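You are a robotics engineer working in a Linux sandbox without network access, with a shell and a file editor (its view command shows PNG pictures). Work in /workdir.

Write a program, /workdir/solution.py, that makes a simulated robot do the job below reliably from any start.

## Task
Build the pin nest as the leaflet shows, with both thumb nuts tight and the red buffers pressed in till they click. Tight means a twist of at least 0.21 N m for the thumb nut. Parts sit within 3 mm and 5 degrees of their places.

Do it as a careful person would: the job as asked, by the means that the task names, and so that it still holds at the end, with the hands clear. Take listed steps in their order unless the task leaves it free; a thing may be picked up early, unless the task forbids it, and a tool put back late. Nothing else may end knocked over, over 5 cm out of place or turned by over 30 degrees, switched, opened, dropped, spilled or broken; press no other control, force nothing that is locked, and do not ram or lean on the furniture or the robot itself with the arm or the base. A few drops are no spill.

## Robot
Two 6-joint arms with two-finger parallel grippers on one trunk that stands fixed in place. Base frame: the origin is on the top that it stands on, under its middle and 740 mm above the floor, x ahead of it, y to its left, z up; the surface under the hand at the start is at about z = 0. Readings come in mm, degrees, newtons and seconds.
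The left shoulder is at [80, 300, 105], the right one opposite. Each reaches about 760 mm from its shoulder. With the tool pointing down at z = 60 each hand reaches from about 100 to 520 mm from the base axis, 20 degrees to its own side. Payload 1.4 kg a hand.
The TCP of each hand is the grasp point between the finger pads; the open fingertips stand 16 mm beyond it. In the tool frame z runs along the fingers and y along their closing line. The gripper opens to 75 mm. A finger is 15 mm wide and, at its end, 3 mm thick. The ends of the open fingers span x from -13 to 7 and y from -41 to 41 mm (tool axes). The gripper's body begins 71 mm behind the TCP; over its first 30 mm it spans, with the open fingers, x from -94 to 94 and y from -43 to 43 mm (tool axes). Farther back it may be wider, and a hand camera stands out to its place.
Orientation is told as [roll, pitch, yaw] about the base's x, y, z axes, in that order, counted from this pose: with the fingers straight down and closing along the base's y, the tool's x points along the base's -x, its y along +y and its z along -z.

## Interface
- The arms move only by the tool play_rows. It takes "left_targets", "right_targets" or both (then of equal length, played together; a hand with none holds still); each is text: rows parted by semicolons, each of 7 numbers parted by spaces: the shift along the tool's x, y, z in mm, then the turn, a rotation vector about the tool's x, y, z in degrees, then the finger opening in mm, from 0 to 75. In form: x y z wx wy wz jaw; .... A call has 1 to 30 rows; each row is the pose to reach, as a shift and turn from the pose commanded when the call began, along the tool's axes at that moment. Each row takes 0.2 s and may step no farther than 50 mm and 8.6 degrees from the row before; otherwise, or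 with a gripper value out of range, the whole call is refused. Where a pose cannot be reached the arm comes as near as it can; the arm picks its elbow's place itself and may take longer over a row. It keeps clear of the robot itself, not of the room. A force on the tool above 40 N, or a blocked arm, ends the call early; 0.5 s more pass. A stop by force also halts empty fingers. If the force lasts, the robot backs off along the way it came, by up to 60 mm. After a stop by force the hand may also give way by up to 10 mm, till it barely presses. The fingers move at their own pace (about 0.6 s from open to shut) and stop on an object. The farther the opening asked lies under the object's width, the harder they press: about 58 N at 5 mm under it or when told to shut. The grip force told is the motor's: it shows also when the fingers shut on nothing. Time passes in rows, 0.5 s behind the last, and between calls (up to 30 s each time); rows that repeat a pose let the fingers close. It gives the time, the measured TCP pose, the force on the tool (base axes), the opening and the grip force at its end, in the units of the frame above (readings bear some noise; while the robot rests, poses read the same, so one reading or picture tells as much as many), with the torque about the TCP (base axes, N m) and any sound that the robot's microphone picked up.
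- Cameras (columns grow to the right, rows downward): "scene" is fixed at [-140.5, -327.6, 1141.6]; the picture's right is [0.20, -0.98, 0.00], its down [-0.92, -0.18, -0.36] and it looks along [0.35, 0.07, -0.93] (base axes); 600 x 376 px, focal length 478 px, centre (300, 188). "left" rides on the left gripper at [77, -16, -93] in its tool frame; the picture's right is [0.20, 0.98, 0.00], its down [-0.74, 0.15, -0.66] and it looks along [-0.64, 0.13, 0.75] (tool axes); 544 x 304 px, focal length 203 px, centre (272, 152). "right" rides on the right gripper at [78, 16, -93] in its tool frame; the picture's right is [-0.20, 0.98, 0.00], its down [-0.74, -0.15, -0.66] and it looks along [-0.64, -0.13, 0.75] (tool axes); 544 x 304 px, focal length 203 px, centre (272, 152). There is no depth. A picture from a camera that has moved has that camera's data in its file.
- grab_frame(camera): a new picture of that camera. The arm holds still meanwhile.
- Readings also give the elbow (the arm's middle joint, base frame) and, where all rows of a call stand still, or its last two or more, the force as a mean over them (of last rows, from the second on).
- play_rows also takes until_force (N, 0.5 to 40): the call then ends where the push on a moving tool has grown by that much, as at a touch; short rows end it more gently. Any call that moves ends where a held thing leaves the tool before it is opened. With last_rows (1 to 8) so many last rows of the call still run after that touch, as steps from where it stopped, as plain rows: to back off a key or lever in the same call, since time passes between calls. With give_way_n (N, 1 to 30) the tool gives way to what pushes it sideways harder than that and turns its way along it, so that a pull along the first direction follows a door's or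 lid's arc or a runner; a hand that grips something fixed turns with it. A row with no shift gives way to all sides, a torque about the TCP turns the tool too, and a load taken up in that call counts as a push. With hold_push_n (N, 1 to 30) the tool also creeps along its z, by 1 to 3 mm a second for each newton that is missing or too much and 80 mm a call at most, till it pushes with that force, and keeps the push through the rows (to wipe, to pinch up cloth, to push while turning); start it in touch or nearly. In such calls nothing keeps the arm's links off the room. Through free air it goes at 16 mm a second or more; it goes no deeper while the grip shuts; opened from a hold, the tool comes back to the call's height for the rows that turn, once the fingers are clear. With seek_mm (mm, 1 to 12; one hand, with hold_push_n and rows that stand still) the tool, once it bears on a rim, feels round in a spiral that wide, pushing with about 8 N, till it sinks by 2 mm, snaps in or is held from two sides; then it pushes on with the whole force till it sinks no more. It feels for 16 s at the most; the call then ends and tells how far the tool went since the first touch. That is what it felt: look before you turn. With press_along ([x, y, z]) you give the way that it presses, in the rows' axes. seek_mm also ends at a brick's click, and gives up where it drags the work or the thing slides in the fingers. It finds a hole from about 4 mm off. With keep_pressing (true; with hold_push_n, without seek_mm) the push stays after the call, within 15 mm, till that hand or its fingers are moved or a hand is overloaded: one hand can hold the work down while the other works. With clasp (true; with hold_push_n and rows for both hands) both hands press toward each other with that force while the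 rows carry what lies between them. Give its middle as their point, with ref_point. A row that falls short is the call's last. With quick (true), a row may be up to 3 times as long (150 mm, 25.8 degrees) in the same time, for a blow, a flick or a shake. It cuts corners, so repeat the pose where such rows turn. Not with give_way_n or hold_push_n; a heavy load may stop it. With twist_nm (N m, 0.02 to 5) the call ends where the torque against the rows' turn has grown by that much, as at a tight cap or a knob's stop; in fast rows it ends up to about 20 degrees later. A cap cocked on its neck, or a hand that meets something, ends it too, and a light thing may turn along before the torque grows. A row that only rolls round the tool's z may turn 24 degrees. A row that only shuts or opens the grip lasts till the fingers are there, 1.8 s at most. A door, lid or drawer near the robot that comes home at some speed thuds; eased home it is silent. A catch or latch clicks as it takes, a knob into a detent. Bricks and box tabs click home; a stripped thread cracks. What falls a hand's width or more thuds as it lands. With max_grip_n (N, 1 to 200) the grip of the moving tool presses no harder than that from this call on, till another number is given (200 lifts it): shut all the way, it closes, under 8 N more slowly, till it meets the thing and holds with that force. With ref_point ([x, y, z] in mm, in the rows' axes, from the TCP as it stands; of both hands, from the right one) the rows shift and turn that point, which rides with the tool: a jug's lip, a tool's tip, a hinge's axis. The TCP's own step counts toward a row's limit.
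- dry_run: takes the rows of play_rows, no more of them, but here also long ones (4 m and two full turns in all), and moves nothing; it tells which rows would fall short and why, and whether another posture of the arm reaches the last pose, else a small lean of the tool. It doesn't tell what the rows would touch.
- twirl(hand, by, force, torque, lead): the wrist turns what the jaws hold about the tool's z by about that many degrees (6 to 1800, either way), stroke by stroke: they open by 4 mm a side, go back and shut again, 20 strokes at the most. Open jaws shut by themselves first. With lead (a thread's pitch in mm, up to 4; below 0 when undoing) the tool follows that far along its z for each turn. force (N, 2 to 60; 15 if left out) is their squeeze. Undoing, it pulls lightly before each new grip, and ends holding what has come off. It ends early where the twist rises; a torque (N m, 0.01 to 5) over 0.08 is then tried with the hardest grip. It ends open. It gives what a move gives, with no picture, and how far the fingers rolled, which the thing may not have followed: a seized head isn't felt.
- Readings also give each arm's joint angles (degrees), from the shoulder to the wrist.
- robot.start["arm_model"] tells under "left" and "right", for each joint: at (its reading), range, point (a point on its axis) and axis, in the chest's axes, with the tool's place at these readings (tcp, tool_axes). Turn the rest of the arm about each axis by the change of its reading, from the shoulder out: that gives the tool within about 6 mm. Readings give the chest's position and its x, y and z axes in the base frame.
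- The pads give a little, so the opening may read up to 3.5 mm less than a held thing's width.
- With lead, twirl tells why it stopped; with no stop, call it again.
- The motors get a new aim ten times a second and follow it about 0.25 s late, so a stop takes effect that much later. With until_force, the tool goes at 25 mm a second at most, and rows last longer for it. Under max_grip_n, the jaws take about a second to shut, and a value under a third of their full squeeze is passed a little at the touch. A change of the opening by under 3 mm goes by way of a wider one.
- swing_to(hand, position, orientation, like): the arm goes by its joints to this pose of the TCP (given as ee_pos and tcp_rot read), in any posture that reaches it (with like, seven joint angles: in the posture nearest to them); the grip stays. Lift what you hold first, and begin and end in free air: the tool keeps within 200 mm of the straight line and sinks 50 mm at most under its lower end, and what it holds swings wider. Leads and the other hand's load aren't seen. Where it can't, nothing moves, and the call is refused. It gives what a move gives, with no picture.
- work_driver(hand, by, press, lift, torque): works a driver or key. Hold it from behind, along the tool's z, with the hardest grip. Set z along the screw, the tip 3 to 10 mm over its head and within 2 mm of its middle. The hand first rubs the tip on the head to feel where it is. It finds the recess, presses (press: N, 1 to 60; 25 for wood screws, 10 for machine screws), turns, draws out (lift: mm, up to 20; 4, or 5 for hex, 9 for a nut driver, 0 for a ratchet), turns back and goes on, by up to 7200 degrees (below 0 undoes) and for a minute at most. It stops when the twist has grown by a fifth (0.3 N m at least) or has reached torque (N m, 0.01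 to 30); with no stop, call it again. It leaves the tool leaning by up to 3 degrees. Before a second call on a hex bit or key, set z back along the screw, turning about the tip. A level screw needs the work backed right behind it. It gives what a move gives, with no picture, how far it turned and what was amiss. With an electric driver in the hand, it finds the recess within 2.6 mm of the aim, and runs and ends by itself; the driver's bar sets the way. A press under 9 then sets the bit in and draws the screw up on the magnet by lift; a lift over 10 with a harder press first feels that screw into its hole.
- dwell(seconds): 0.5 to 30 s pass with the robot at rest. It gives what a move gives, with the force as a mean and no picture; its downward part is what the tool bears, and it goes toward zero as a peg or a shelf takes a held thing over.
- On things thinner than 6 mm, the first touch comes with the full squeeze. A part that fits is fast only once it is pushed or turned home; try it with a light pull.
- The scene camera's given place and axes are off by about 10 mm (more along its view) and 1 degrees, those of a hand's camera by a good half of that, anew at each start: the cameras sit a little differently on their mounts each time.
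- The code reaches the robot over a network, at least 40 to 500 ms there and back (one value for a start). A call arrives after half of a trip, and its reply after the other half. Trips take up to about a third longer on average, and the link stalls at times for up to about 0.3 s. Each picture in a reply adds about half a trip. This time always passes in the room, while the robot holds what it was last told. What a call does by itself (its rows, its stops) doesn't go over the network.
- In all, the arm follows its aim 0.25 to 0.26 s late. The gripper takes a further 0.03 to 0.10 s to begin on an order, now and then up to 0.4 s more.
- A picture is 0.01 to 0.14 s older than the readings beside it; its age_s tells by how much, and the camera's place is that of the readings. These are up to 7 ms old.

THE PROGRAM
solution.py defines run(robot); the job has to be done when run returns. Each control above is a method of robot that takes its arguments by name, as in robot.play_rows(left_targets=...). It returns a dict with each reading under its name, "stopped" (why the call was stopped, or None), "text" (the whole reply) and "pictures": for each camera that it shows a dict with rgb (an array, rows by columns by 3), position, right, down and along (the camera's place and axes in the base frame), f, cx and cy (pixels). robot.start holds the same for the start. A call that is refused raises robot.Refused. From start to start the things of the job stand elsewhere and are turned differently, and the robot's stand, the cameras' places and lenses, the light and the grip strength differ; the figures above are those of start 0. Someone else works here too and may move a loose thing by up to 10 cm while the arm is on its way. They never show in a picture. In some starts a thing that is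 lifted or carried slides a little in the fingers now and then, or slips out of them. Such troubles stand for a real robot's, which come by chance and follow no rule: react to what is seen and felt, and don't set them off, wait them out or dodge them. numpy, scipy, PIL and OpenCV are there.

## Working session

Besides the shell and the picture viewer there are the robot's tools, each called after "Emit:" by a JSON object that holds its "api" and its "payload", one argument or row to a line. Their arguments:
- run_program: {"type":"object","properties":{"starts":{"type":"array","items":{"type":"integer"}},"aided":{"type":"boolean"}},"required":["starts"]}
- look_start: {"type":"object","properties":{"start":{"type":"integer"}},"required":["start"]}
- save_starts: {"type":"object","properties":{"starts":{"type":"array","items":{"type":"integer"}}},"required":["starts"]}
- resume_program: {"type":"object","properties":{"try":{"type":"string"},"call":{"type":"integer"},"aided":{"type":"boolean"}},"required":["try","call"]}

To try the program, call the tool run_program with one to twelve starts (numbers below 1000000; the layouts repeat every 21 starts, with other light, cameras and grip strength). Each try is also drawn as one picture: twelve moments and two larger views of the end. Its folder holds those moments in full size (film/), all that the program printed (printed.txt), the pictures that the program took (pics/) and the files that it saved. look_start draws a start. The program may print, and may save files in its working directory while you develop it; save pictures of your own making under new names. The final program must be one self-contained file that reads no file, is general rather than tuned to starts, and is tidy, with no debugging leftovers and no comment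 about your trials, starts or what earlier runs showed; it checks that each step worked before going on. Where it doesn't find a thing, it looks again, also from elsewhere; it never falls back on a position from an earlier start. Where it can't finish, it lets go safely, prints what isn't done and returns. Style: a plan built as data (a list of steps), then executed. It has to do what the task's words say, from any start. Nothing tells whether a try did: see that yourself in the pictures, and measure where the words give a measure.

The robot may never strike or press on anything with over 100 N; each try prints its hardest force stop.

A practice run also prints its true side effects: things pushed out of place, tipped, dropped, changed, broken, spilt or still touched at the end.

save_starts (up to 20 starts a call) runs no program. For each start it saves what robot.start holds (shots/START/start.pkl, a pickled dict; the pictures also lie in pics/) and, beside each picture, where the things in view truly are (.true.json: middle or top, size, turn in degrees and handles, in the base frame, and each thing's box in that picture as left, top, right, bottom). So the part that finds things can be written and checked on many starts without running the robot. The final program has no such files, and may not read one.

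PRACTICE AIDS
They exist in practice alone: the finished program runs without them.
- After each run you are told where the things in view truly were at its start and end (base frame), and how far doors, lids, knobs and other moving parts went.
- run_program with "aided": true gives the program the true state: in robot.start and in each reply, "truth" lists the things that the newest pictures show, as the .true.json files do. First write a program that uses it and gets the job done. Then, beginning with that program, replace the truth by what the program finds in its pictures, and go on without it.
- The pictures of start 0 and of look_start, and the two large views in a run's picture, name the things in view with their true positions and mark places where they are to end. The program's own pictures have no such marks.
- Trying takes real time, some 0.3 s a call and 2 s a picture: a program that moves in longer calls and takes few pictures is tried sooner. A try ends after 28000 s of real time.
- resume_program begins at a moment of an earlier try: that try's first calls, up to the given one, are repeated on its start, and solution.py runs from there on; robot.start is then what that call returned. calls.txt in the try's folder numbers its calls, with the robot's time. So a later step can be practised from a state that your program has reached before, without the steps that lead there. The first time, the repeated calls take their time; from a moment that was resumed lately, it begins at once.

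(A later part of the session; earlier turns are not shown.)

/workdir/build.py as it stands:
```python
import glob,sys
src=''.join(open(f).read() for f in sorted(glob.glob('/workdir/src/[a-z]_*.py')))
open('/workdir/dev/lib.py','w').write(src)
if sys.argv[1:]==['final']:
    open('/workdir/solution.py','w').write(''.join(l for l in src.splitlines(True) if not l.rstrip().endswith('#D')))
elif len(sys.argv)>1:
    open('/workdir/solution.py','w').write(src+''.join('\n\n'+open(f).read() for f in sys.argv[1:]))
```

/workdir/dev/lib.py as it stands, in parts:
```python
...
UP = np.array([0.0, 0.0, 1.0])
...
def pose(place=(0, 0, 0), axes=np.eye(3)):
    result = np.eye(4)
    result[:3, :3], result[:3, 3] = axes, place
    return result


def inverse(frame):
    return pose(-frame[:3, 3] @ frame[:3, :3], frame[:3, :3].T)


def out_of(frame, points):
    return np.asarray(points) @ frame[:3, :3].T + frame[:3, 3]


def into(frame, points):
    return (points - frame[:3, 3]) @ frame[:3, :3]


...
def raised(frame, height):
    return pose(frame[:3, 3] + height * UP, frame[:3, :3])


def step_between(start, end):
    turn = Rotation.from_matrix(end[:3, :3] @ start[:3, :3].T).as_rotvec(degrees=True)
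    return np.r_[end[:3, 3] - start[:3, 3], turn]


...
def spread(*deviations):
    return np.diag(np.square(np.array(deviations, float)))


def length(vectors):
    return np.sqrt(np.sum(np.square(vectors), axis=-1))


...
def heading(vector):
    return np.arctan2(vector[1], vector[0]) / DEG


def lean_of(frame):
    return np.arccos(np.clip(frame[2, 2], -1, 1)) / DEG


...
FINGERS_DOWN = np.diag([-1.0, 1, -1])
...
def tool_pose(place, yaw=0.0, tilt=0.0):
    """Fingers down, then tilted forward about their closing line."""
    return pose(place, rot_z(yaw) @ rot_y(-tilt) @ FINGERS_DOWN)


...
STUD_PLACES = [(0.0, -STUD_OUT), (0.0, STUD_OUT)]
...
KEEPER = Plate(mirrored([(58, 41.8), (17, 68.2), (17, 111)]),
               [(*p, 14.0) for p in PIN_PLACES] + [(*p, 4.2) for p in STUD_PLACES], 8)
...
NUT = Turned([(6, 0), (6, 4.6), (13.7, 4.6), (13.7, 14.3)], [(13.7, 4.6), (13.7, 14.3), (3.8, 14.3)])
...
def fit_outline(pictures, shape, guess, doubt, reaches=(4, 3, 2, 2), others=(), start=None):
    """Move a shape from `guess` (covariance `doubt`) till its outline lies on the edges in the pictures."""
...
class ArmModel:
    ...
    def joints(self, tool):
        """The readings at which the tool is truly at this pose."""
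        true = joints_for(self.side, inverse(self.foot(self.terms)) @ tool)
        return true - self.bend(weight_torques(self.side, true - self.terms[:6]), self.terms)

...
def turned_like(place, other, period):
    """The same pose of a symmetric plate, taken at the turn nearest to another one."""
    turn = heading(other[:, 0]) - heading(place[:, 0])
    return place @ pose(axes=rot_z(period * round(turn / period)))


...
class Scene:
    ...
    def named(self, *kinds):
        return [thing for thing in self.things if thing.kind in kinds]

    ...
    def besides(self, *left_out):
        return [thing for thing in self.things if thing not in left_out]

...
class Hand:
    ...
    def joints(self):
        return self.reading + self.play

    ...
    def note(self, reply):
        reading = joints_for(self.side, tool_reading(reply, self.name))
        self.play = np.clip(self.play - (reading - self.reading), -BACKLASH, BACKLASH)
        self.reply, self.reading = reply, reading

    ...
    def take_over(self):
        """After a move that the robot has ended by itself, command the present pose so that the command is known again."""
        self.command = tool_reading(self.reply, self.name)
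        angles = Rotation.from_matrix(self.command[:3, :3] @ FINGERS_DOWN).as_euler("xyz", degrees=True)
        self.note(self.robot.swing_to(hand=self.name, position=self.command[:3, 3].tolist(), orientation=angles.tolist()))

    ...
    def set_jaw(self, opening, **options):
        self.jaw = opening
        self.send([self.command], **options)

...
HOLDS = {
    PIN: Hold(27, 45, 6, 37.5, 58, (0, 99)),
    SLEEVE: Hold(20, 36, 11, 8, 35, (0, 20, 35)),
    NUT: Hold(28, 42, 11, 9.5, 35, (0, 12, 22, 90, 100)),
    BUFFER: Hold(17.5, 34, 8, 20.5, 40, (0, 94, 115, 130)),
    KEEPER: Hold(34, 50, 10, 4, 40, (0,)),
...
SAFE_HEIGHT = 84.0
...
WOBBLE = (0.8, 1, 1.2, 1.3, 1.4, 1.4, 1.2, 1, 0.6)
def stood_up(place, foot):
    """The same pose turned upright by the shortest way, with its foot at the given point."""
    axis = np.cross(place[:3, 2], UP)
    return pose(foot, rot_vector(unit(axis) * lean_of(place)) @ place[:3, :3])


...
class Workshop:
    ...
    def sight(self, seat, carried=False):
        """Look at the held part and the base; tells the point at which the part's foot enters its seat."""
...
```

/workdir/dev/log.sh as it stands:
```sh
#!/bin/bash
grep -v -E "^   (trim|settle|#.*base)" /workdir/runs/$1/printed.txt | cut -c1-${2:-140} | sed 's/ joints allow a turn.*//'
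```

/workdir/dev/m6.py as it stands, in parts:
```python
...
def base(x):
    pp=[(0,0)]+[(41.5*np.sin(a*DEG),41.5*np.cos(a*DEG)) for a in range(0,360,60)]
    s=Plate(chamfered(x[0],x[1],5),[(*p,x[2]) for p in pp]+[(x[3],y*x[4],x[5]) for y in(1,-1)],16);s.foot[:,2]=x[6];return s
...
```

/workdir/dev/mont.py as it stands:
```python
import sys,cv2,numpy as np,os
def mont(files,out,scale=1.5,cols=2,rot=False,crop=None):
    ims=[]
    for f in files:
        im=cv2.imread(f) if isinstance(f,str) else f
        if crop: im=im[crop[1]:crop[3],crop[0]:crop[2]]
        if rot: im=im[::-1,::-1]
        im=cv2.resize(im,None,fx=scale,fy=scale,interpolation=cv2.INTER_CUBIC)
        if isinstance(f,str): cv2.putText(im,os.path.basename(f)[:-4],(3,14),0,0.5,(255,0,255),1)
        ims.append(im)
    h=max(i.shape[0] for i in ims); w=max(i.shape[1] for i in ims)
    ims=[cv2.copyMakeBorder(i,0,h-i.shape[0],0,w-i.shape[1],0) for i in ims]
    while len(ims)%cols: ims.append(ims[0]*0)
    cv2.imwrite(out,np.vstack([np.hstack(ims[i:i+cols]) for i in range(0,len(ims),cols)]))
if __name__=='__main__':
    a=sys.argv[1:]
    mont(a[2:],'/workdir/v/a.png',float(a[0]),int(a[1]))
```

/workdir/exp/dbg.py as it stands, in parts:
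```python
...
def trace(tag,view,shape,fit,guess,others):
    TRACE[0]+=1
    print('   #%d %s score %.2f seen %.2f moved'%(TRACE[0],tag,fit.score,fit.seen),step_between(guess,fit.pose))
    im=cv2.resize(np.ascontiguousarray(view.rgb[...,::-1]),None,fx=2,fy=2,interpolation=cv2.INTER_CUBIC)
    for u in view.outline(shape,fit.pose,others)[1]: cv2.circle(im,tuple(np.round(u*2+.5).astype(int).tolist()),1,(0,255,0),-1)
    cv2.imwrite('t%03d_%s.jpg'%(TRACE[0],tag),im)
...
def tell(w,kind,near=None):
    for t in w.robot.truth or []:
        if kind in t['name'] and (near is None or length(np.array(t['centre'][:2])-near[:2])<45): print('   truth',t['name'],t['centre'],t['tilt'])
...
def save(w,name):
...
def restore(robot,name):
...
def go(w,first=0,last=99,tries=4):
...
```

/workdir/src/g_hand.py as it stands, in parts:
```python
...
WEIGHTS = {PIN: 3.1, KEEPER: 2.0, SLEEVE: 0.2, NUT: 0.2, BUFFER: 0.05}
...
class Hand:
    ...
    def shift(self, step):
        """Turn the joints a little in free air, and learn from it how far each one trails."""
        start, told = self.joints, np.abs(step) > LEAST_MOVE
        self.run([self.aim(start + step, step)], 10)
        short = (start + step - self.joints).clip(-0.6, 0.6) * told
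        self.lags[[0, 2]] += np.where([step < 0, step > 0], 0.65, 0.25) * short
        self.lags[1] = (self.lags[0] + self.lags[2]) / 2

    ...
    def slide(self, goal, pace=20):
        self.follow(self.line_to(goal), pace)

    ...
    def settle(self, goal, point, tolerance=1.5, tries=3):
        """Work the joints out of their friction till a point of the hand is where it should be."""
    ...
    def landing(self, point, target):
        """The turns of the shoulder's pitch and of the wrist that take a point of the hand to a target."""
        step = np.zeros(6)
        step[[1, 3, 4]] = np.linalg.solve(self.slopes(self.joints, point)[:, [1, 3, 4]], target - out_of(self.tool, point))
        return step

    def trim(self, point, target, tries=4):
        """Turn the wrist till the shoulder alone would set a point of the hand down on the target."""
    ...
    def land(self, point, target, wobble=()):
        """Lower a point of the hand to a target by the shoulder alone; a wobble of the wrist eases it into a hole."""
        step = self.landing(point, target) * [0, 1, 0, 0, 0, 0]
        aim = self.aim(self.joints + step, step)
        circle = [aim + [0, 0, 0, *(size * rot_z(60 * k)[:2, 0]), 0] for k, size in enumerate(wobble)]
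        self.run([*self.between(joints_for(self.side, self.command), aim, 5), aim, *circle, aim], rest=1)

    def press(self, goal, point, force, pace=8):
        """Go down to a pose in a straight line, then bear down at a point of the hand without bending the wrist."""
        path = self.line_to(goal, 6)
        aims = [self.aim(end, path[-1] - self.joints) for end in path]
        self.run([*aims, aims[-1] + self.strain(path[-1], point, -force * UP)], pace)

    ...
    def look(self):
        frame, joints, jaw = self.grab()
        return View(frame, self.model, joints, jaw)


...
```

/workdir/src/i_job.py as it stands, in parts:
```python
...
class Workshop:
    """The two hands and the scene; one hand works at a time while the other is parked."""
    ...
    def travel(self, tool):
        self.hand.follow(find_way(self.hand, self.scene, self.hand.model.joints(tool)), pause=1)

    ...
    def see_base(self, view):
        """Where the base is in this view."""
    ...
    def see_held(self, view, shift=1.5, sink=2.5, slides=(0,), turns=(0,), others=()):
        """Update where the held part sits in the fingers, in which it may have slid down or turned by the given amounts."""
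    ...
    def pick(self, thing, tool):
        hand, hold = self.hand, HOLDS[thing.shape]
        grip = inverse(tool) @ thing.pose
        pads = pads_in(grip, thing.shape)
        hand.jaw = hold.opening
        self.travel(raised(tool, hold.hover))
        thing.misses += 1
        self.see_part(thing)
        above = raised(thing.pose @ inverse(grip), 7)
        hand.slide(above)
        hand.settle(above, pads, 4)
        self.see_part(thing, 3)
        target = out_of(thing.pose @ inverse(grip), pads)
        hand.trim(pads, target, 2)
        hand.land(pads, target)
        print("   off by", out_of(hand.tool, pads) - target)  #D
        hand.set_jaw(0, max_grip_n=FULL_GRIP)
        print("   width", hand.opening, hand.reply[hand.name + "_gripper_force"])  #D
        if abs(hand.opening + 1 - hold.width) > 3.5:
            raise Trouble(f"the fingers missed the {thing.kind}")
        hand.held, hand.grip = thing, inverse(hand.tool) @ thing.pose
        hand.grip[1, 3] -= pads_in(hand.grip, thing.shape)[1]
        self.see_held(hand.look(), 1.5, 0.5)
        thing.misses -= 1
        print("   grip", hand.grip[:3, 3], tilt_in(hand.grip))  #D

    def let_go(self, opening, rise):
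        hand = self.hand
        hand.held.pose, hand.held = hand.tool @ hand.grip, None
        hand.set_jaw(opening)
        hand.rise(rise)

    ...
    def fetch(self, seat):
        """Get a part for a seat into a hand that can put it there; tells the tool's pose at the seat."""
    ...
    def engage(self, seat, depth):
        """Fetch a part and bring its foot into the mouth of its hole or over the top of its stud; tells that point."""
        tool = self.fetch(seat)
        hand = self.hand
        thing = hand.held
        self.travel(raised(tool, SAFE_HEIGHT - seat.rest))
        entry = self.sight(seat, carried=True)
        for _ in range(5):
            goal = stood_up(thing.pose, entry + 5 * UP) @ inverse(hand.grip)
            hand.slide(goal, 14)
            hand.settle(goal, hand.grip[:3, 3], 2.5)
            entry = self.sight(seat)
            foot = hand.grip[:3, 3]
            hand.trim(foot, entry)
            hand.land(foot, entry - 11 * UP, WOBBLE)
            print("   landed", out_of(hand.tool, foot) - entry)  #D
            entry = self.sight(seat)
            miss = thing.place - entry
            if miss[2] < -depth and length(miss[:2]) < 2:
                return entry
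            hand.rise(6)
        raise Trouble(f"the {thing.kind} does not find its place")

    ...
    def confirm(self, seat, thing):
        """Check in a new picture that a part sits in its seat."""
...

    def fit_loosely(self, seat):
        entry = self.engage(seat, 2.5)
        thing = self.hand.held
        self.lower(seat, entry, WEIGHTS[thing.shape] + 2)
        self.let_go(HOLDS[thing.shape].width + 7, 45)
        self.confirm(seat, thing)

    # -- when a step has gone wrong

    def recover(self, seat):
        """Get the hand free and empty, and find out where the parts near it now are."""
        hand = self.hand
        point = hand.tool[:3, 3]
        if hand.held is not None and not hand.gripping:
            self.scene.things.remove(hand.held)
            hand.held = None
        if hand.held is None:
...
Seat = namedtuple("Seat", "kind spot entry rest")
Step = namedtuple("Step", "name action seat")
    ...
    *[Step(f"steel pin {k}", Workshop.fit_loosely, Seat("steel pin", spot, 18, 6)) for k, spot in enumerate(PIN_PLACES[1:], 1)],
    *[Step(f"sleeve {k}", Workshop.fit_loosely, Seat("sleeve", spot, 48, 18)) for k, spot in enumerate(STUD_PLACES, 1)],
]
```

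Emit:
{"api": "resume_program", "payload": {
  "try": "021_start1",
  "call": 142,
  "aided": true
}}

```text
start 1: the program ran to its end; ended at 686 s after 262 calls; force stops 0; side effects: none; picture: runs/023_start1/film.png
truly, at the start (base frame, mm): brass datum pin middle [438.0, 91.0, 35.0], turned 149.0 degrees; steel nest pin middle [118.0, 458.0, 16.0], turned 77.0 degrees; steel nest pin middle [386.0, 397.0, 35.0], turned 125.0 degrees; steel nest pin middle [283.0, 511.0, 16.0], turned 134.0 degrees; steel nest pin middle [513.0, 461.0, 35.0], turned -92.0 degrees; steel nest pin middle [419.0, 221.0, 35.0], turned -15.0 degrees; steel nest pin middle [422.0, 161.0, 35.0], turned -87.0 degrees; keeper plate middle [400.0, -147.0, 20.0], turned -83.0 degrees; spacer sleeve middle [200.0, 93.0, 6.0], turned -18.0 degrees; spacer sleeve middle [231.0, -85.0, 6.0], turned -160.0 degrees; thumb nut middle [228.0, -347.0, 8.0], turned -68.0 degrees; push-in buffer middle [86.0, -96.0, 15.0], turned 108.0 degrees; thumb nut middle [196.0, 149.0, 8.0], turned 92.0 degrees; push-in buffer middle [464.0, 30.0, 15.0], turned -109.0 degrees; plate rest middle [400.0, -147.0, 8.0], turned -83.0 degrees; buffer holder middle [245.0, -235.0, 8.0], turned -90.0 degrees
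truly, at the end (base frame, mm): brass datum pin middle [310.0, 100.0, 41.0], turned 119.0 degrees; steel nest pin middle [310.0, 59.0, 41.0], turned -152.0 degrees; steel nest pin middle [310.0, 142.0, 41.0], turned 19.0 degrees; steel nest pin middle [274.0, 79.0, 41.0], turned 51.0 degrees; steel nest pin middle [274.0, 121.0, 41.0], turned -166.0 degrees; steel nest pin middle [346.0, 121.0, 41.0], turned -1.0 degrees; steel nest pin middle [346.0, 79.0, 41.0], turned -133.0 degrees; keeper plate middle [400.0, -147.0, 20.0], turned -83.0 degrees; spacer sleeve middle [310.0, 5.0, 24.0], turned 88.0 degrees; spacer sleeve middle [310.0, 195.0, 24.0], turned -145.0 degrees; thumb nut middle [228.0, -347.0, 8.0], turned -68.0 degrees; push-in buffer middle [86.0, -96.0, 15.0], turned 108.0 degrees; thumb nut middle [196.0, 149.0, 8.0], turned 92.0 degrees; push-in buffer middle [464.0, 30.0, 15.0], turned -109.0 degrees; nest base middle [310.0, 100.0, 24.0], turned -90.0 degrees; pin holder middle [243.0, 369.0, 9.0], turned -101.0 degrees
9] [-0.01  0.3 ]
   trim [0.23 0.52] [-0.84  0.26 -0.62  0.59]
   trim [0.02 0.25] [-0.81  0.34 -0.56  0.75]
   trim [0.02 0.14] [-0.81  0.34 -0.52  0.85]
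   landed [-1.2   0.64 -8.44]
   #76 held score 0.97 seen 0.50 moved [ 0.09  0.02 -0.02 -0.01 -0.01 -0.  ]
   #77 base score 0.82 seen 0.46 moved [-2.2  -1.62  0.53 -0.39  0.08 -0.32]
   foot from entry [ 0.21  0.82 -9.06] [ 1.57 -1.79]
   lowered [  0.83   0.76 -30.01] left joints allow a turn about the tool's z of: [200.0, -40.0]
   #78 base score 0.83 seen 0.50 moved [-1.15 -2.24  0.53 -0.42 -0.04 -0.34]
   #79 seated score 0.83 seen 0.89 moved [-0.23  0.03  0.33  1.11 -1.23 -0.  ]
saved s8.pkl at call 383

== sleeve 2 try 0 t 654.9 call 383
   chose 30.378314564771834 left [229.41 -85.6    6.67] lean 0.040526548880317675 tilt 4.745611458696323e-18
   #80 part score 0.80 seen 1.00 moved [ 1.43  0.49  0.7  -0.07 -0.14  0.  ]
   settle [ 2.2   0.48 -1.81] [-0.14  0.62 -0.65  0.35  0.28 -0.44]
   #81 part score 0.77 seen 1.00 moved [-0.81  1.05  0.3  -0.03 -0.15  0.01]
   trim [-0.26  0.42] [-0.81  0.34 -0.52  0.85]
   trim [ 0.13 -0.15] [-0.97  0.28 -0.59  0.67]
   off by [ 0.81 -2.44  5.02]
   width 18.6 57.3
   #82 held score 0.90 seen 0.61 moved [ 0.19  0.35 -0.17 -1.66 -2.92 -0.01]
   grip [ 1.79  0.39 23.66] -2.912552299857074
   #83 held score 0.87 seen 0.64 moved [-0.44  0.17  0.33  0.14  0.26  0.  ]
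   #84 base score 0.85 seen 0.57 moved [-0.7  -1.54 -0.   -0.15 -0.15 -0.15]
   foot from entry [ 2.33  1.48 38.28] [-0.52  0.01]
   settle [-1.24 -0.45 -0.75] [ 0.02  0.16  0.06  0.13 -0.17  0.3 ]
   #85 held score 0.87 seen 0.64 moved [-0.07  0.02  0.11  0.11 -0.29  0.01]
   #86 base score 0.85 seen 0.44 moved [-0.5   0.53  0.34 -0.07 -0.02  0.04]
   foot from entry [ 1.36 -1.3   5.36] [-0.66 -0.08]
   trim [0.17 0.2 ] [-0.97  0.28 -0.59  0.67]
   trim [-0.23  0.2 ] [-1.01  0.18 -0.54  0.81]
   trim [ 0.4  -0.03] [-0.79  0.26 -0.54  0.79]
   trim [-0.11 -0.03] [-0.85  0.12 -0.54  0.79]
   landed [ -0.99   0.54 -10.2 ]
   #87 held score 0.91 seen 0.64 moved [-0.01  0.04  0.08  0.18  0.05  0.  ]
   #88 base score 0.82 seen 0.33 moved [-1.13  1.02  0.63 -0.11  0.06  0.07]
   foot from entry [ -0.18   0.27 -10.26] [ 2.42 -1.75]
   lowered [  0.74  -0.69 -30.09] left joints allow a turn about the tool's z of: [130.0, -120.0]
   #89 base score 0.84 seen 0.49 moved [-0.38 -0.3   0.49 -0.07 -0.07  0.06]
   #90 seated score 0.89 seen 0.88 moved [-0.07  0.66  0.09 -0.7  -1.34  0.  ]
saved s9.pkl at call 404
```

```bash
cd /workdir && dev/log.sh 023_start1 | head -150
```

```text
== steel pin 4 try 0 t 250.4 call 142
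   chose 66.23347173496512 left [116.85 459.42  15.05] lean 99.75753277365233 tilt 99.75753277365233
   #1 part score 0.69 seen 1.00 moved [ 2.48 -0.08  0.47  0.09  0.62  0.68]
   #2 part score 0.53 seen 1.00 moved [-0.8   0.28 -0.29  0.22  1.13 -0.05]
   off by [-0.27 -0.7  -1.26]
   width 26.5 57.1
   #3 held score 0.61 seen 0.83 moved [-0.88  0.53  0.4  -0.08 -0.24  0.55]
   grip [45.97 -0.18 -3.55] 99.77216015119475
   #4 held score 0.79 seen 0.85 moved [ 0.36  0.61  0.78 -2.09  0.35  0.63]
   eased to 5.7
   #5 held score 0.79 seen 0.88 moved [ -1.25  -1.32 -46.17  58.8  -10.83  -1.15]
   swung to 42.09800751588637 lean 60.43557464733073 [ 1.82 -0.34 46.07]
   eased to 6.3
   #6 held score 0.78 seen 0.88 moved [ 0.05  0.47 -1.12  0.74 -0.14  0.01]
   swung to 41.350042996372544 lean 59.116722326490326 [ 1.22 -0.41 46.21]
   eased to 6.0
   #7 held score 0.78 seen 0.88 moved [ 0.    0.29 -0.54  0.63 -0.1  -0.04]
   swung to 40.714483124940145 lean 58.85879770828819 [ 1.13 -0.42 46.23]
   #8 held score 0.71 seen 0.88 moved [ 0.11 -0.41 -0.02 -1.03 -0.65 -0.11]
   foot from entry [-0.25 -1.94 67.3 ] [-0.85  1.26]
   #10 held score 0.54 seen 0.88 moved [-0.2   0.03 -0.01 -0.11  0.22  0.09]
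   foot from entry [3.08 1.85 3.05] [0.15 0.21]
   landed [  0.4   -0.95 -10.01]
   #12 held score 0.53 seen 0.88 moved [-0.24  0.68  0.03  0.58  0.15 -0.03]
   foot from entry [ -0.25  -0.22 -10.4 ] [ 2.31 -0.74]
   lowered [ -2.62  -1.19 -11.35] left
   #15 seated score 0.77 seen 0.65 moved [-0.02  0.19  0.93 -1.1  -0.   -0.  ]
saved s5.pkl at call 181

== steel pin 5 try 0 t 320.3 call 181
   chose 90.89470256535807 left [282.96 511.92  15.54] lean 99.08167940653283 tilt 123.08167940653283
   #16 part score 0.56 seen 1.00 moved [ 0.56 -1.67  0.2  -1.17  0.11 -1.09]
   #17 part score 0.73 seen 0.87 moved [-0.91  0.72  0.3  -0.66  0.16  1.45]
   off by [-0.49 -0.14 -0.5 ]
   width 26.6 56.8
   #18 held score 0.79 seen 0.70 moved [ 0.15 -0.19  0.57 -0.38  0.02  0.35]
   grip [ 39.23  -0.26 -21.56] 124.50012411524278
   #19 held score 0.87 seen 0.68 moved [ 0.06 -0.01 -0.12  0.53  0.16  0.21]
   eased to 5.8
   #20 held score 0.61 seen 0.86 moved [  1.46 -10.49 -59.44  85.82  15.11  -0.31]
   swung to 36.813273081272364 lean 54.79081103918188 [ 6.01 -0.24 43.67]
   eased to 7.3
   #21 held score 0.72 seen 0.88 moved [-0.48 -0.27 -3.94 -0.39  0.1  -0.8 ]
   swung to 37.190389507316254 lean 54.96617301090705 [ 2.61 -0.28 46.12]
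   eased to 6.2
   #22 held score 0.76 seen 0.88 moved [-0.01 -0.22 -0.03 -0.9  -0.15 -0.01]
   swung to 38.09936736311735 lean 56.22331161484299 [ 1.98 -0.35 46.35]
   #23 held score 0.75 seen 0.88 moved [ 0.15 -0.11 -0.04 -0.45 -0.55 -0.07]
   foot from entry [ 1.63  0.07 71.17] [-0.85  1.06]
   #25 held score 0.75 seen 0.88 moved [-0.12  0.09  0.04 -0.    0.09  0.03]
   foot from entry [ 3.54 -2.21  3.39] [-0.14  0.08]
   landed [ 1.31 -1.89 -9.75]
   #27 held score 0.70 seen 0.88 moved [-0.26  0.45  0.08  0.29  0.19 -0.  ]
   foot from entry [  1.55  -1.37 -10.52] [ 2.01 -1.83]
   #29 held score 0.71 seen 0.88 moved [ 0.07 -0.11 -0.05  0.05  0.01 -0.01]
   foot from entry [1.18 1.22 2.77] [ 0.21 -0.12]
   landed [  1.04  -1.47 -10.02]
   #31 held score 0.70 seen 0.88 moved [ 0.09 -0.11  0.02 -0.37 -0.25  0.  ]
   foot from entry [  1.67  -1.8  -10.51] [ 1.64 -0.63]
   #33 held score 0.71 seen 0.88 moved [ 0.08 -0.15  0.01 -0.01 -0.03 -0.01]
   foot from entry [0.72 1.27 3.07] [0.09 0.05]
   landed [ 0.89 -1.29 -9.82]
   #35 held score 0.70 seen 0.88 moved [-0.3   0.39 -0.01  0.42  0.35  0.02]
   foot from entry [ 1.74 -1.33 -9.92] [ 1.94 -1.29]
   #37 held score 0.75 seen 0.88 moved [ 0.39 -0.56  0.05 -0.59 -0.41 -0.01]
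   foot from entry [1.39 0.29 5.16] [-0.48  0.85]
   landed [ 1.3  -1.56 -9.9 ]
   #39 held score 0.68 seen 0.88 moved [-0.4   0.51 -0.04  0.53  0.46  0.03]
   foot from entry [  1.38  -1.56 -10.44] [ 1.86 -0.95]
   #41 held score 0.74 seen 0.88 moved [ 0.25 -0.56  0.05 -0.48 -0.27  0.01]
   foot from entry [2.31 1.18 4.29] [-0.28  0.43]
   landed [  1.39  -1.57 -10.17]
   #43 held score 0.69 seen 0.88 moved [-0.32  0.86 -0.04  0.88  0.41 -0.07]
   foot from entry [  1.69  -1.08 -10.61] [ 2.16 -1.44]
TROUBLE the steel pin does not find its place
saved x6_0.pkl at call 248

== steel pin 5 try 1 t 424.7 call 248
   relay 0 30.18480048361564 [129.3   26.64  51.88]
   #45 held score 0.81 seen 0.88 moved [ 0.4  -1.56 -0.06 -1.63 -0.57 -0.09]
   #46 part score 0.78 seen 0.93 moved [-0.29  1.91  0.17 -0.13  0.06  0.  ]
saved d1_search.pkl at call 265
   searched [273.68  81.03  66.53] 3 missing {'steel pin': 1}
saved d2_sweep.pkl at call 316
   swept; missing {}
saved r6_1.pkl at call 316
   chose 24.165585307684022 left [129.09  26.22  35.17] lean 0.13959850952073727 tilt 3.778968833014865e-17
   #47 part score 0.74 seen 1.00 moved [ 0.86 -0.7   1.24  0.01  0.24  0.  ]
   #48 part score 0.71 seen 1.00 moved [ 1.01  0.19 -0.31  0.09  0.06  0.02]
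   off by [-0.09  3.05  1.65]
   width 26.7 56.6
   #49 held score 0.74 seen 0.60 moved [ 0.64 -0.76  0.15  0.35 -0.1   0.01]
   grip [-4.65 -0.06 44.7 ] -0.8698356648301063
   #50 held score 0.78 seen 0.60 moved [-0.32 -0.56 -0.52 -0.    0.09 -0.  ]
   foot from entry [ 1.25  0.63 67.31] [-0.33  0.41]
   #52 held score 0.75 seen 0.60 moved [ 0.56  0.35 -0.04  0.33 -0.43  0.01]
   foot from entry [ 2.9  -0.67  4.83] [-0.68 -0.04]
   landed [ -1.47   1.51 -10.73]
   #54 held score 0.70 seen 0.61 moved [ 0.91  0.41  0.17  0.28 -0.69 -0.04]
   foot from entry [  1.17   1.22 -11.1 ] [ 0.53 -2.5 ]
   lowered [ -1.6   -2.07 -12.14] left
   #57 seated score 0.77 seen 1.00 moved [ 0.04  0.41  2.28 -0.55  0.24 -0.  ]
saved s6.pkl at call 339

== steel pin 6 try 0 t 583.7 call 339
   chose 30.606468571411035 left [510.46 460.28  35.52] lean 0.09196836536862249 tilt 20.0
   #58 part score 0.71 seen 1.00 moved [ 1.62 -1.12  1.43  0.04 -0.06 -0.01]
   #59 part score 0.68 seen 1.00 moved [-0.61  2.7  -0.62 -0.01  0.02  0.06]
   off by [0.81 0.46 5.22]
   width 26.7 56.5
   #60 held score 0.72 seen 0.83 moved [-0.44  0.19 -0.21  0.27 -0.38 -0.05]
   grip [15.7  -0.24 45.81] 19.539491917740413
   #61 held score 0.72 seen 0.83 moved [-0.21  0.38 -0.29  0.67  0.46  0.02]
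   foot from entry [ 0.01 -0.88 69.36] [ 0.24 -0.1 ]
   #63 held score 0.65 seen 0.83 moved [-0.32  0.57  0.23  0.22  0.12 -0.  ]
   foot from entry [-0.3  -0.38  5.48] [ 0.24 -0.2 ]
   landed [ -1.17   0.52 -10.06]
   #65 held score 0.72 seen 0.82 moved [ 0.39 -0.82  0.41 -1.54 -0.98 -0.01]
   foot from entry [ -0.07   0.78 -10.14] [ 1.21 -0.68]
   lowered [ -1.2   -0.65 -10.67] left
   #68 seated score 0.87 seen 1.00 moved [-0.04  0.9   2.33 -1.39 -0.7  -0.  ]
saved s7.pkl at call 362

== sleeve 1 try 0 t 622.6 call 362
   chose 32.05823026179789 left [198.23  93.86   6.63] lean 0.05049677430621495 tilt -1.204072155574197e-18
   #69 part score 0.88 seen 1.00 moved [ 0.79  0.47  0.17 -0.06  0.01  0.  ]
   #70 part score 0.81 seen 1.00 moved [ 0.2   0.89 -0.08 -0.07 -0.07  0.01]
   off by [-0.5   0.49  1.04]
   width 18.4 56.5
   #71 held score 0.73 seen 0.50 moved [ 0.84 -1.37  0.02 -2.   -0.67  0.01]
   grip [-2.2   0.48 20.1 ] -3.350424340240491
   #72 held score 0.89 seen 0.50 moved [ 0.41  0.29 -0.35  0.73 -1.19  0.02]
   foot from entry [ 1.91  1.78 34.71] [-1.77 -0.5 ]
   #74 held score 0.90 seen 0.50 moved [-0.1  -0.02 -0.05 -0.1   0.23 -0.  ]
   foot from entry [ 0.24 -2.51  7.69] [-0.01  0.3 ]
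   landed [-1.2   0.64 -8.44]
   #76 held score 0.97 seen 0.50 moved [ 0.09  0.02 -0.02 -0.01 -0.01 -0.  ]
   foot from entry [ 0.21  0.82 -9.06] [ 1.57 -1.79]
   lowered [  0.83   0.76 -30.01] left
   #79 seated score 0.83 seen 0.89 moved [-0.23  0.03  0.33  1.11 -1.23 -0.  ]
saved s8.pkl at call 383

== sleeve 2 try 0 t 654.9 call 383
   chose 30.378314564771834 left [229.41 -85.6    6.67] lean 0.040526548880317675 tilt 4.745611458696323e-18
   #80 part score 0.80 seen 1.00 moved [ 1.43  0.49  0.7  -0.07 -0.14  0.  ]
   #81 part score 0.77 seen 1.00 moved [-0.81  1.05  0.3  -0.03 -0.15  0.01]
   off by [ 0.81 -2.44  5.02]
   width 18.6 57.3
   #82 held score 0.90 seen 0.61 moved [ 0.19  0.35 -0.17 -1.66 -2.92 -0.01]
```

```bash
cd /workdir && python3 - <<'EOF'
s=open('src/i_job.py').read()
s=s.replace("if miss[2] < -depth and length(miss[:2]) < 2:","if miss[2] < -depth and length(miss[:2]) < min(-miss[2] * 0.7, 4.5):")
s=s.replace('''        hand.trim(pads, target, 2)
        hand.land(pads, target)
''','''        hand.reach_down(pads, target)
''')
s=s.replace('''    # -- when a step has gone wrong
''','''    def fit_keeper(self, seat):
        """Lower the keeper over the pins, whose cones lead it, and on over the studs."""
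        tool = self.fetch(seat)
        hand, scene = self.hand, self.scene
        keeper = hand.held
        self.travel(raised(tool, SAFE_HEIGHT + 6 - seat.rest))
        for height in (seat.entry + 6, seat.entry - 4):
            view = hand.look()
            self.see_held(view, slides=(0, 3), turns=(0, 6, -6), others=scene.named("brass pin", "steel pin"))
            place = turned_like(self.see_base(view), keeper.pose, 180)
            print("   keeper from place", step_between(place, keeper.pose))  #D
            goal = raised(place, height) @ inverse(hand.grip)
            hand.slide(goal, 10)
            hand.settle(goal, hand.grip[:3, 3], 2)
        save(self, "k.pkl")  #D
        hand.press(raised(place, seat.rest) @ inverse(hand.grip), hand.grip[:3, 3], WEIGHTS[KEEPER] + 2, 4)
        view = hand.look()
        self.see_held(view, turns=(0, 6, -6), others=scene.named("brass pin", "steel pin"))
        print("   keeper from place", step_between(turned_like(self.see_base(view), keeper.pose, 180), keeper.pose))  #D
        tell(self, "keeper")  #D
        save(self, "k2.pkl")  #D
        self.let_go(HOLDS[KEEPER].opening, 60)
        self.confirm(seat, keeper)
        tell(self, "keeper")  #D

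    # -- when a step has gone wrong
''')
s=s.replace('''enumerate(STUD_PLACES, 1)],
]''','''enumerate(STUD_PLACES, 1)],
    Step("keeper", Workshop.fit_keeper, Seat("keeper", (0, 0), 62, 30)),
]''')
open('src/i_job.py','w').write(s)
s=open('src/g_hand.py').read()
s=s.replace('''    def press(self''','''    def reach_down(self, point, target):
        """Bring a point of the hand, which is a little over a target in free air, right onto it."""
        self.trim(point, target, 2)
        self.land(point, target)
        for _ in range(2):
            step = self.landing(point, target)
            if length(out_of(self.tool, point) - target) > 2:
                self.shift(step)

    def press(self''')
open('src/g_hand.py','w').write(s)
EOF
cat > exp/e10.py <<'EOF'
def run(robot):
    w=restore(robot,'023_start1/s9.pkl');go(w,9,tries=1)
EOF
python3 build.py exp/dbg.py exp/e10.py
```

```text
(no output)
```

Emit:
{"api": "resume_program", "payload": {
  "try": "023_start1",
  "call": 404,
  "aided": true
}}

```text
start 1: the program ran to its end; ended at 719 s after 22 calls; force stops 0; side effects: none; picture: runs/024_start1/film.png
truly, at the start (base frame, mm): brass datum pin middle [438.0, 91.0, 35.0], turned 149.0 degrees; steel nest pin middle [118.0, 458.0, 16.0], turned 77.0 degrees; steel nest pin middle [386.0, 397.0, 35.0], turned 125.0 degrees; steel nest pin middle [283.0, 511.0, 16.0], turned 134.0 degrees; steel nest pin middle [513.0, 461.0, 35.0], turned -92.0 degrees; steel nest pin middle [419.0, 221.0, 35.0], turned -15.0 degrees; steel nest pin middle [422.0, 161.0, 35.0], turned -87.0 degrees; keeper plate middle [400.0, -147.0, 20.0], turned -83.0 degrees; spacer sleeve middle [200.0, 93.0, 6.0], turned -18.0 degrees; spacer sleeve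 middle [231.0, -85.0, 6.0], turned -160.0 degrees; thumb nut middle [228.0, -347.0, 8.0], turned -68.0 degrees; push-in buffer middle [86.0, -96.0, 15.0], turned 108.0 degrees; thumb nut middle [196.0, 149.0, 8.0], turned 92.0 degrees; push-in buffer middle [464.0, 30.0, 15.0], turned -109.0 degrees; plate rest middle [400.0, -147.0, 8.0], turned -83.0 degrees; buffer holder middle [245.0, -235.0, 8.0], turned -90.0 degrees
truly, at the end (base frame, mm): brass datum pin middle [310.0, 100.0, 41.0], turned 119.0 degrees; steel nest pin middle [310.0, 58.0, 41.0], turned -152.0 degrees; steel nest pin middle [310.0, 141.0, 41.0], turned 19.0 degrees; steel nest pin middle [274.0, 79.0, 41.0], turned 51.0 degrees; steel nest pin middle [274.0, 121.0, 41.0], turned -167.0 degrees; steel nest pin middle [346.0, 121.0, 41.0], turned -1.0 degrees; steel nest pin middle [346.0, 79.0, 41.0], turned -133.0 degrees; keeper plate middle [310.0, 100.0, 34.0], turned -90.0 degrees; spacer sleeve middle [310.0, 5.0, 24.0], turned 88.0 degrees; spacer sleeve middle [310.0, 195.0, 24.0], turned -145.0 degrees; thumb nut middle [228.0, -347.0, 8.0], turned -68.0 degrees; push-in buffer middle [86.0, -96.0, 15.0], turned 108.0 degrees; thumb nut middle [196.0, 149.0, 8.0], turned 92.0 degrees; push-in buffer middle [464.0, 30.0, 15.0], turned -109.0 degrees; nest base middle [310.0, 100.0, 24.0], turned -90.0 degrees; pin holder middle [243.0, 369.0, 9.0], turned -101.0 degrees

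== keeper try 0 t 685.9 call 404
   chose 28.902595774275177 right [ 397.87 -146.77   19.92] lean 0.04102080639095433 tilt 6.203321198621321e-15
   #1 part score 0.81 seen 0.70 moved [-0.09 -0.28  0.42 -0.43  0.05  0.28]
   settle [ 0.24 -0.43  0.77] [-0.07 -0.01 -0.19  0.02  0.09 -0.51]
   #2 part score 0.81 seen 0.49 moved [-0.17  1.11  0.34 -0.09  0.21 -0.02]
   trim [-0.28  0.01] [-0.68  0.68 -0.78  0.78]
   trim [-0.01  0.02] [-0.64  0.7  -0.78  0.78]
   off by [-0.14  0.02 -0.2 ]
   width 33.8 57.0
   #3 held score 0.78 seen 0.34 moved [-0.4   0.93  0.16  0.27 -0.14 -0.38]
   grip [-82.93  -0.31  13.62] -0.2816755632148538
   #4 held score 0.77 seen 0.34 moved [-0.21  0.45 -0.99  0.13  0.45  0.1 ]
   #5 base score 0.85 seen 0.39 moved [ 0.71 -1.43  2.1   0.01 -0.16 -0.03]
   keeper from place [-6.59  3.34 85.32  0.22  1.    0.83]
   settle [0.5  1.19 8.12] [ 0.04 -0.64 -0.68  0.48 -0.    0.38]
   settle [0.4  1.26 6.  ] [ 0.04 -0.64 -0.19 -0.01 -0.    0.11]
   settle [0.34 1.22 5.94] [ 0.04 -0.64 -0.18 -0.01 -0.    0.06]
   #6 held score 0.78 seen 0.34 moved [ 0.22 -0.14  0.16 -0.06  0.16 -0.09]
   #7 base score 0.93 seen 0.33 moved [-1.7   0.26  2.   -0.06  0.02  0.3 ]
   keeper from place [ 2.83 -0.9  69.03  0.08 -0.1  -0.37]
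   settle [-0.25  1.76  0.26] [ 0.13  0.29 -0.54  0.16 -0.04 -0.02]
saved k.pkl at call 421
   #8 held score 0.72 seen 0.21 moved [-0.29  0.44  0.71  0.75 -0.13  0.22]
   #9 base score 0.74 seen 0.32 moved [-2.37  0.11  1.57  0.05  0.    0.3 ]
   keeper from place [-0.39  0.68 30.01  0.69 -0.12  0.23]
   truth keeper plate [310.0, 99.0, 35.0] 1
saved k2.pkl at call 423
   #10 base score 0.89 seen 0.36 moved [-3.88  0.78  1.26 -0.22  0.16  0.34]
   #11 seated score 0.72 seen 0.41 moved [-0.09 -0.   -0.36  0.37  0.3  -0.04]
   truth keeper plate [310.0, 100.0, 34.0] 0
saved s10.pkl at call 426
```

```bash
cd /workdir && cat > exp/e11.py <<'EOF'
def short(r): return ' | '.join(l for l in r['text'].split('\n') if l.strip() and not l.startswith(('chest',)) and not any(k in l for k in ('elbow',)) and not l.startswith(OTHER[0]))
OTHER=['right']
def run(robot):
    w=restore(robot,'024_start1/s10.pkl');seat=Seat('nut',STUD_PLACES[0],48,38)
    tool=w.fetch(seat);hand=w.hand;thing=hand.held;OTHER[0]='right' if hand.name=='left' else 'left'
    w.travel(raised(tool, SAFE_HEIGHT - seat.rest))
    entry = w.sight(seat, carried=True)
    goal = stood_up(thing.pose, entry + 5 * UP) @ inverse(hand.grip)
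    hand.slide(goal, 14);hand.settle(goal, hand.grip[:3, 3], 2.5)
    entry = w.sight(seat);tell(w,'nut',thing.place)
    foot = hand.grip[:3, 3];hand.trim(foot, entry);save(w,'n0.pkl')
    hand.land(foot, entry - 9 * UP, WOBBLE)
    print("   landed", out_of(hand.tool, foot) - entry,short(hand.reply))
    entry = w.sight(seat);tell(w,'nut',thing.place);save(w,'n1.pkl')
    for k in range(3):
        r=w.robot.twirl(hand=hand.name,by=1080,force=15,torque=0.35,lead=1.0);hand.note(r);print(short(r));print(out_of(hand.tool,foot)-entry)
        hand.look();tell(w,'nut',thing.place)
        if r['stopped']: break
    save(w,'n2.pkl')
EOF
python3 build.py exp/dbg.py exp/e11.py
```

```text
(no output)
```

Emit:
{"api": "resume_program", "payload": {
  "try": "024_start1",
  "call": 426,
  "aided": true
}}

```text
start 1: the program ran to its end; ended at 769 s after 19 calls; force stops 0; side effects: nest keeper is still touched; nest nut is still touched; picture: runs/025_start1/film.png
truly, at the start (base frame, mm): brass datum pin middle [438.0, 91.0, 35.0], turned 149.0 degrees; steel nest pin middle [118.0, 458.0, 16.0], turned 77.0 degrees; steel nest pin middle [386.0, 397.0, 35.0], turned 125.0 degrees; steel nest pin middle [283.0, 511.0, 16.0], turned 134.0 degrees; steel nest pin middle [513.0, 461.0, 35.0], turned -92.0 degrees; steel nest pin middle [419.0, 221.0, 35.0], turned -15.0 degrees; steel nest pin middle [422.0, 161.0, 35.0], turned -87.0 degrees; keeper plate middle [400.0, -147.0, 20.0], turned -83.0 degrees; spacer sleeve middle [200.0, 93.0, 6.0], turned -18.0 degrees; spacer sleeve middle [231.0, -85.0, 6.0], turned -160.0 degrees; thumb nut middle [228.0, -347.0, 8.0], turned -68.0 degrees; push-in buffer middle [86.0, -96.0, 15.0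], turned 108.0 degrees; thumb nut middle [196.0, 149.0, 8.0], turned 92.0 degrees; push-in buffer middle [464.0, 30.0, 15.0], turned -109.0 degrees; plate rest middle [400.0, -147.0, 8.0], turned -83.0 degrees; buffer holder middle [245.0, -235.0, 8.0], turned -90.0 degrees
truly, at the end (base frame, mm): brass datum pin middle [310.0, 100.0, 41.0], turned 119.0 degrees; steel nest pin middle [310.0, 59.0, 41.0], turned -152.0 degrees; steel nest pin middle [310.0, 142.0, 41.0], turned 19.0 degrees; steel nest pin middle [274.0, 79.0, 41.0], turned 51.0 degrees; steel nest pin middle [274.0, 121.0, 41.0], turned -166.0 degrees; steel nest pin middle [346.0, 121.0, 41.0], turned -1.0 degrees; steel nest pin middle [346.0, 79.0, 41.0], turned -132.0 degrees; keeper plate middle [310.0, 101.0, 34.0], turned -90.0 degrees; thumb nut middle [228.0, -347.0, 8.0], turned -68.0 degrees; push-in buffer middle [86.0, -96.0, 15.0], turned 108.0 degrees; thumb nut middle [310.0, 5.0, 52.0], turned 21.0 degrees; nest base middle [310.0, 100.0, 24.0], turned -90.0 degrees; plate rest middle [400.0, -147.0, 8.0], turned -83.0 degrees; buffer holder middle [245.0, -235.0, 8.0], turned -90.0 degrees; leaflet middle [593.0, 75.0, 133.0], turned -89.0 degrees; green cap box middle [180.0, -640.0, 22.0], turned -85.0 degrees
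   chose 25.739837586917634 left [193.89 150.01   7.92] lean 0.16502339758819723 tilt -1.0426412358737312e-17
   #1 part score 0.84 seen 1.00 moved [ 1.13  0.89 -1.03  0.09  0.04  0.  ]
   settle [1.07 0.23 0.92] [-0.1   0.03 -0.24  0.22  0.21 -0.02]
   #2 part score 0.82 seen 1.00 moved [ 0.17  0.12  0.08 -0.06 -0.05  0.  ]
   trim [-0.66 -0.1 ] [-0.85  0.12 -0.54  0.79]
   trim [0.16 0.22] [-0.78  0.15 -0.54  0.79]
   off by [-0.05 -0.8   0.36]
   width 26.2 57.6
   #3 held score 0.72 seen 0.60 moved [ 0.84 -1.38  0.21 -0.33 -0.15  0.  ]
   grip [-0.9   0.53 20.62] -1.2830279532554567
   #4 held score 0.72 seen 0.60 moved [ 0.63  0.05 -0.49  0.32 -1.42  0.01]
   #5 base score 0.83 seen 0.47 moved [-1.02 -1.8  -0.01 -0.1   0.02 -0.53]
   foot from entry [ 1.89  1.33 34.81] [-1.72 -0.34]
   settle [-0.08 -0.31 -0.76] [-0.    0.36 -0.33  0.21 -0.14 -0.33]
   #6 held score 0.69 seen 0.62 moved [ 0.08 -0.05 -0.    0.09 -0.29  0.  ]
   #7 base score 0.82 seen 0.49 moved [-1.01 -0.73  0.17 -0.35  0.   -0.33]
   foot from entry [-0.01 -1.48  5.18] [-0.62 -0.05]
   truth thumb nut [309.0, 3.0, 61.0] 1
   trim [0.09 0.33] [-0.75  0.24 -0.51  0.87]
   trim [ 0.02 -0.15] [-0.75  0.24 -0.53  0.81]
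saved n0.pkl at call 441
   landed [ 0.25  0.47 -2.69] time: 747.8 | left_ee_pos: [309.4, 1.6, 66.3] | left_tcp_rot: [0.2, 1.6, 12.2] | left_force: [-4.3, 3.4, 2.1] | left_ft_torque: [-0.11, -0.17, 0.05] | left_gripper_width: 26.3 | left_gripper_force: 57.0 | left_joint angles: [44.2, 33.1, 0.0, 75.4, 72.5, 88.8, 56.4] | left joints allow a turn about the tool's z of: [180.0, -60.0]
   #8 held score 0.70 seen 0.60 moved [ 0.15  0.12 -0.06  0.14 -0.81 -0.01]
   #9 base score 0.83 seen 0.48 moved [-1.72 -0.76  0.04 -0.3   0.1  -0.25]
   foot from entry [ 1.15  0.37 -2.51] [-0.95 -1.28]
   truth thumb nut [310.0, 5.0, 53.0] 0
saved n1.pkl at call 443
time: 768.5 | left_ee_pos: [311.8, -4.3, 56.3] | left_tcp_rot: [-3.1, -2.9, -171.3] | left_force: [3.9, -5.8, 2.1] | left_mean force: [3.53, -5.76, 1.85] | left_ft_torque: [-0.1, -0.03, -0.06] | left_gripper_width: 31.4 | left_gripper_force: 10.4 | left_joint angles: [55.6, 27.6, 0.0, 85.5, 71.0, 88.7, -115.8] | fingers rolled: 160.0 | strokes: 2 | stopped: the grip shut on nothing
[  1.32   0.1  -14.78]
   truth thumb nut [310.0, 5.0, 52.0] 0
saved n2.pkl at call 445
```

```bash
cd /workdir && tail -5 runs/025_start1/calls.txt; ls runs/025_start1/pics runs/025_start1/film | tr '\n' ' '; python3 dev/mont.py 1.2 2 $(ls runs/025_start1/pics/*_left.png | tail -4)
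```

```text
441 743.8 s play_rows
442 747.8 s play_rows
443 747.9 s grab_frame
444 768.5 s twirl
445 768.6 s grab_frame
runs/025_start1/film: 00_686s.png 01_686s.png 02_723s.png 03_723s.png 04_723s.png 05_723s.png 06_769s.png 07_769s.png 08_769s.png 09_769s.png 10_769s.png 11_769s.png  runs/025_start1/pics: 474_right.json 474_right.png 478_left.json 478_left.png 480_left.json 480_left.png 485_left.json 485_left.png 487_left.json 487_left.png 489_left.json 489_left.png 492_left.json 492_left.png 495_left.json 495_left.png 
```

View /workdir/v/a.png

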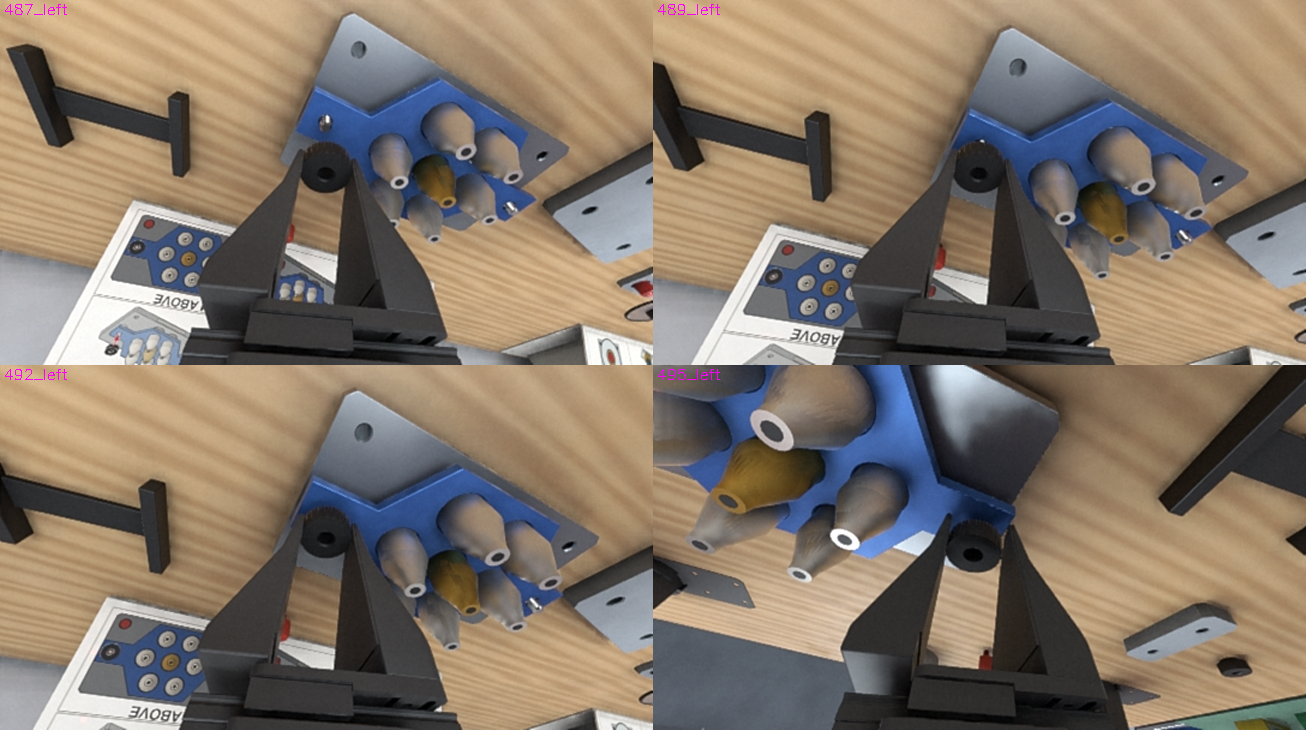

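```bash
cd /workdir && cat > exp/e11.py <<'EOF'
def short(r): return ' | '.join(l for l in r['text'].split('\n') if l.strip() and not l.startswith(('chest',)) and not any(k in l for k in ('elbow','mean force','allow')) and not l.startswith(OTHER[0]))
OTHER=['right']
def nut_seen(w,seat,thing):
    view=w.hand.look();base=w.see_base(view);others=w.scene.besides(thing);best=None
    for z in (38,41,44,47):
        g=base@pose((*seat.spot,z))
        fit=fit_outline([view],NUT,g,spread(.4,.4,2,.3,.3,.3),(4,3,2,2),others)
        if best is None or fit.score>best.score: best=fit
    trace('nut',view,NUT,best,g,others);print('   nut at',into(base,best.pose[:3,3]));tell(w,'nut',best.pose[:3,3]);return best.pose[:3,3]
def run(robot):
    w=restore(robot,'025_start1/n1.pkl');seat=Seat('nut',STUD_PLACES[0],48,38)
    hand=w.hand;thing=hand.held;OTHER[0]='right' if hand.name=='left' else 'left'
    at=thing.place.copy();hand.held=None
    for k in range(7):
        goal=tool_pose(at+(5.5+16)*UP,heading(-hand.tool[:3,0]))
        hand.run([hand.model.joints(goal)],6);print('before',hand.tool[:3,3]-goal[:3,3])
        r=w.robot.twirl(hand=hand.name,by=540,force=15,torque=0.35,lead=1.0);hand.note(r);print(short(r));print('after',hand.tool[:3,3]-goal[:3,3],lean_of(hand.tool@pose(axes=FINGERS_DOWN)))
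        hand.take_over();hand.jaw=40;hand.set_jaw(40)
        at=nut_seen(w,seat,thing);save(w,'m%d.pkl'%k)
        if r['stopped'] and 'nothing' not in r['stopped']: break
EOF
python3 build.py exp/dbg.py exp/e11.py
```

```text
(no output)
```

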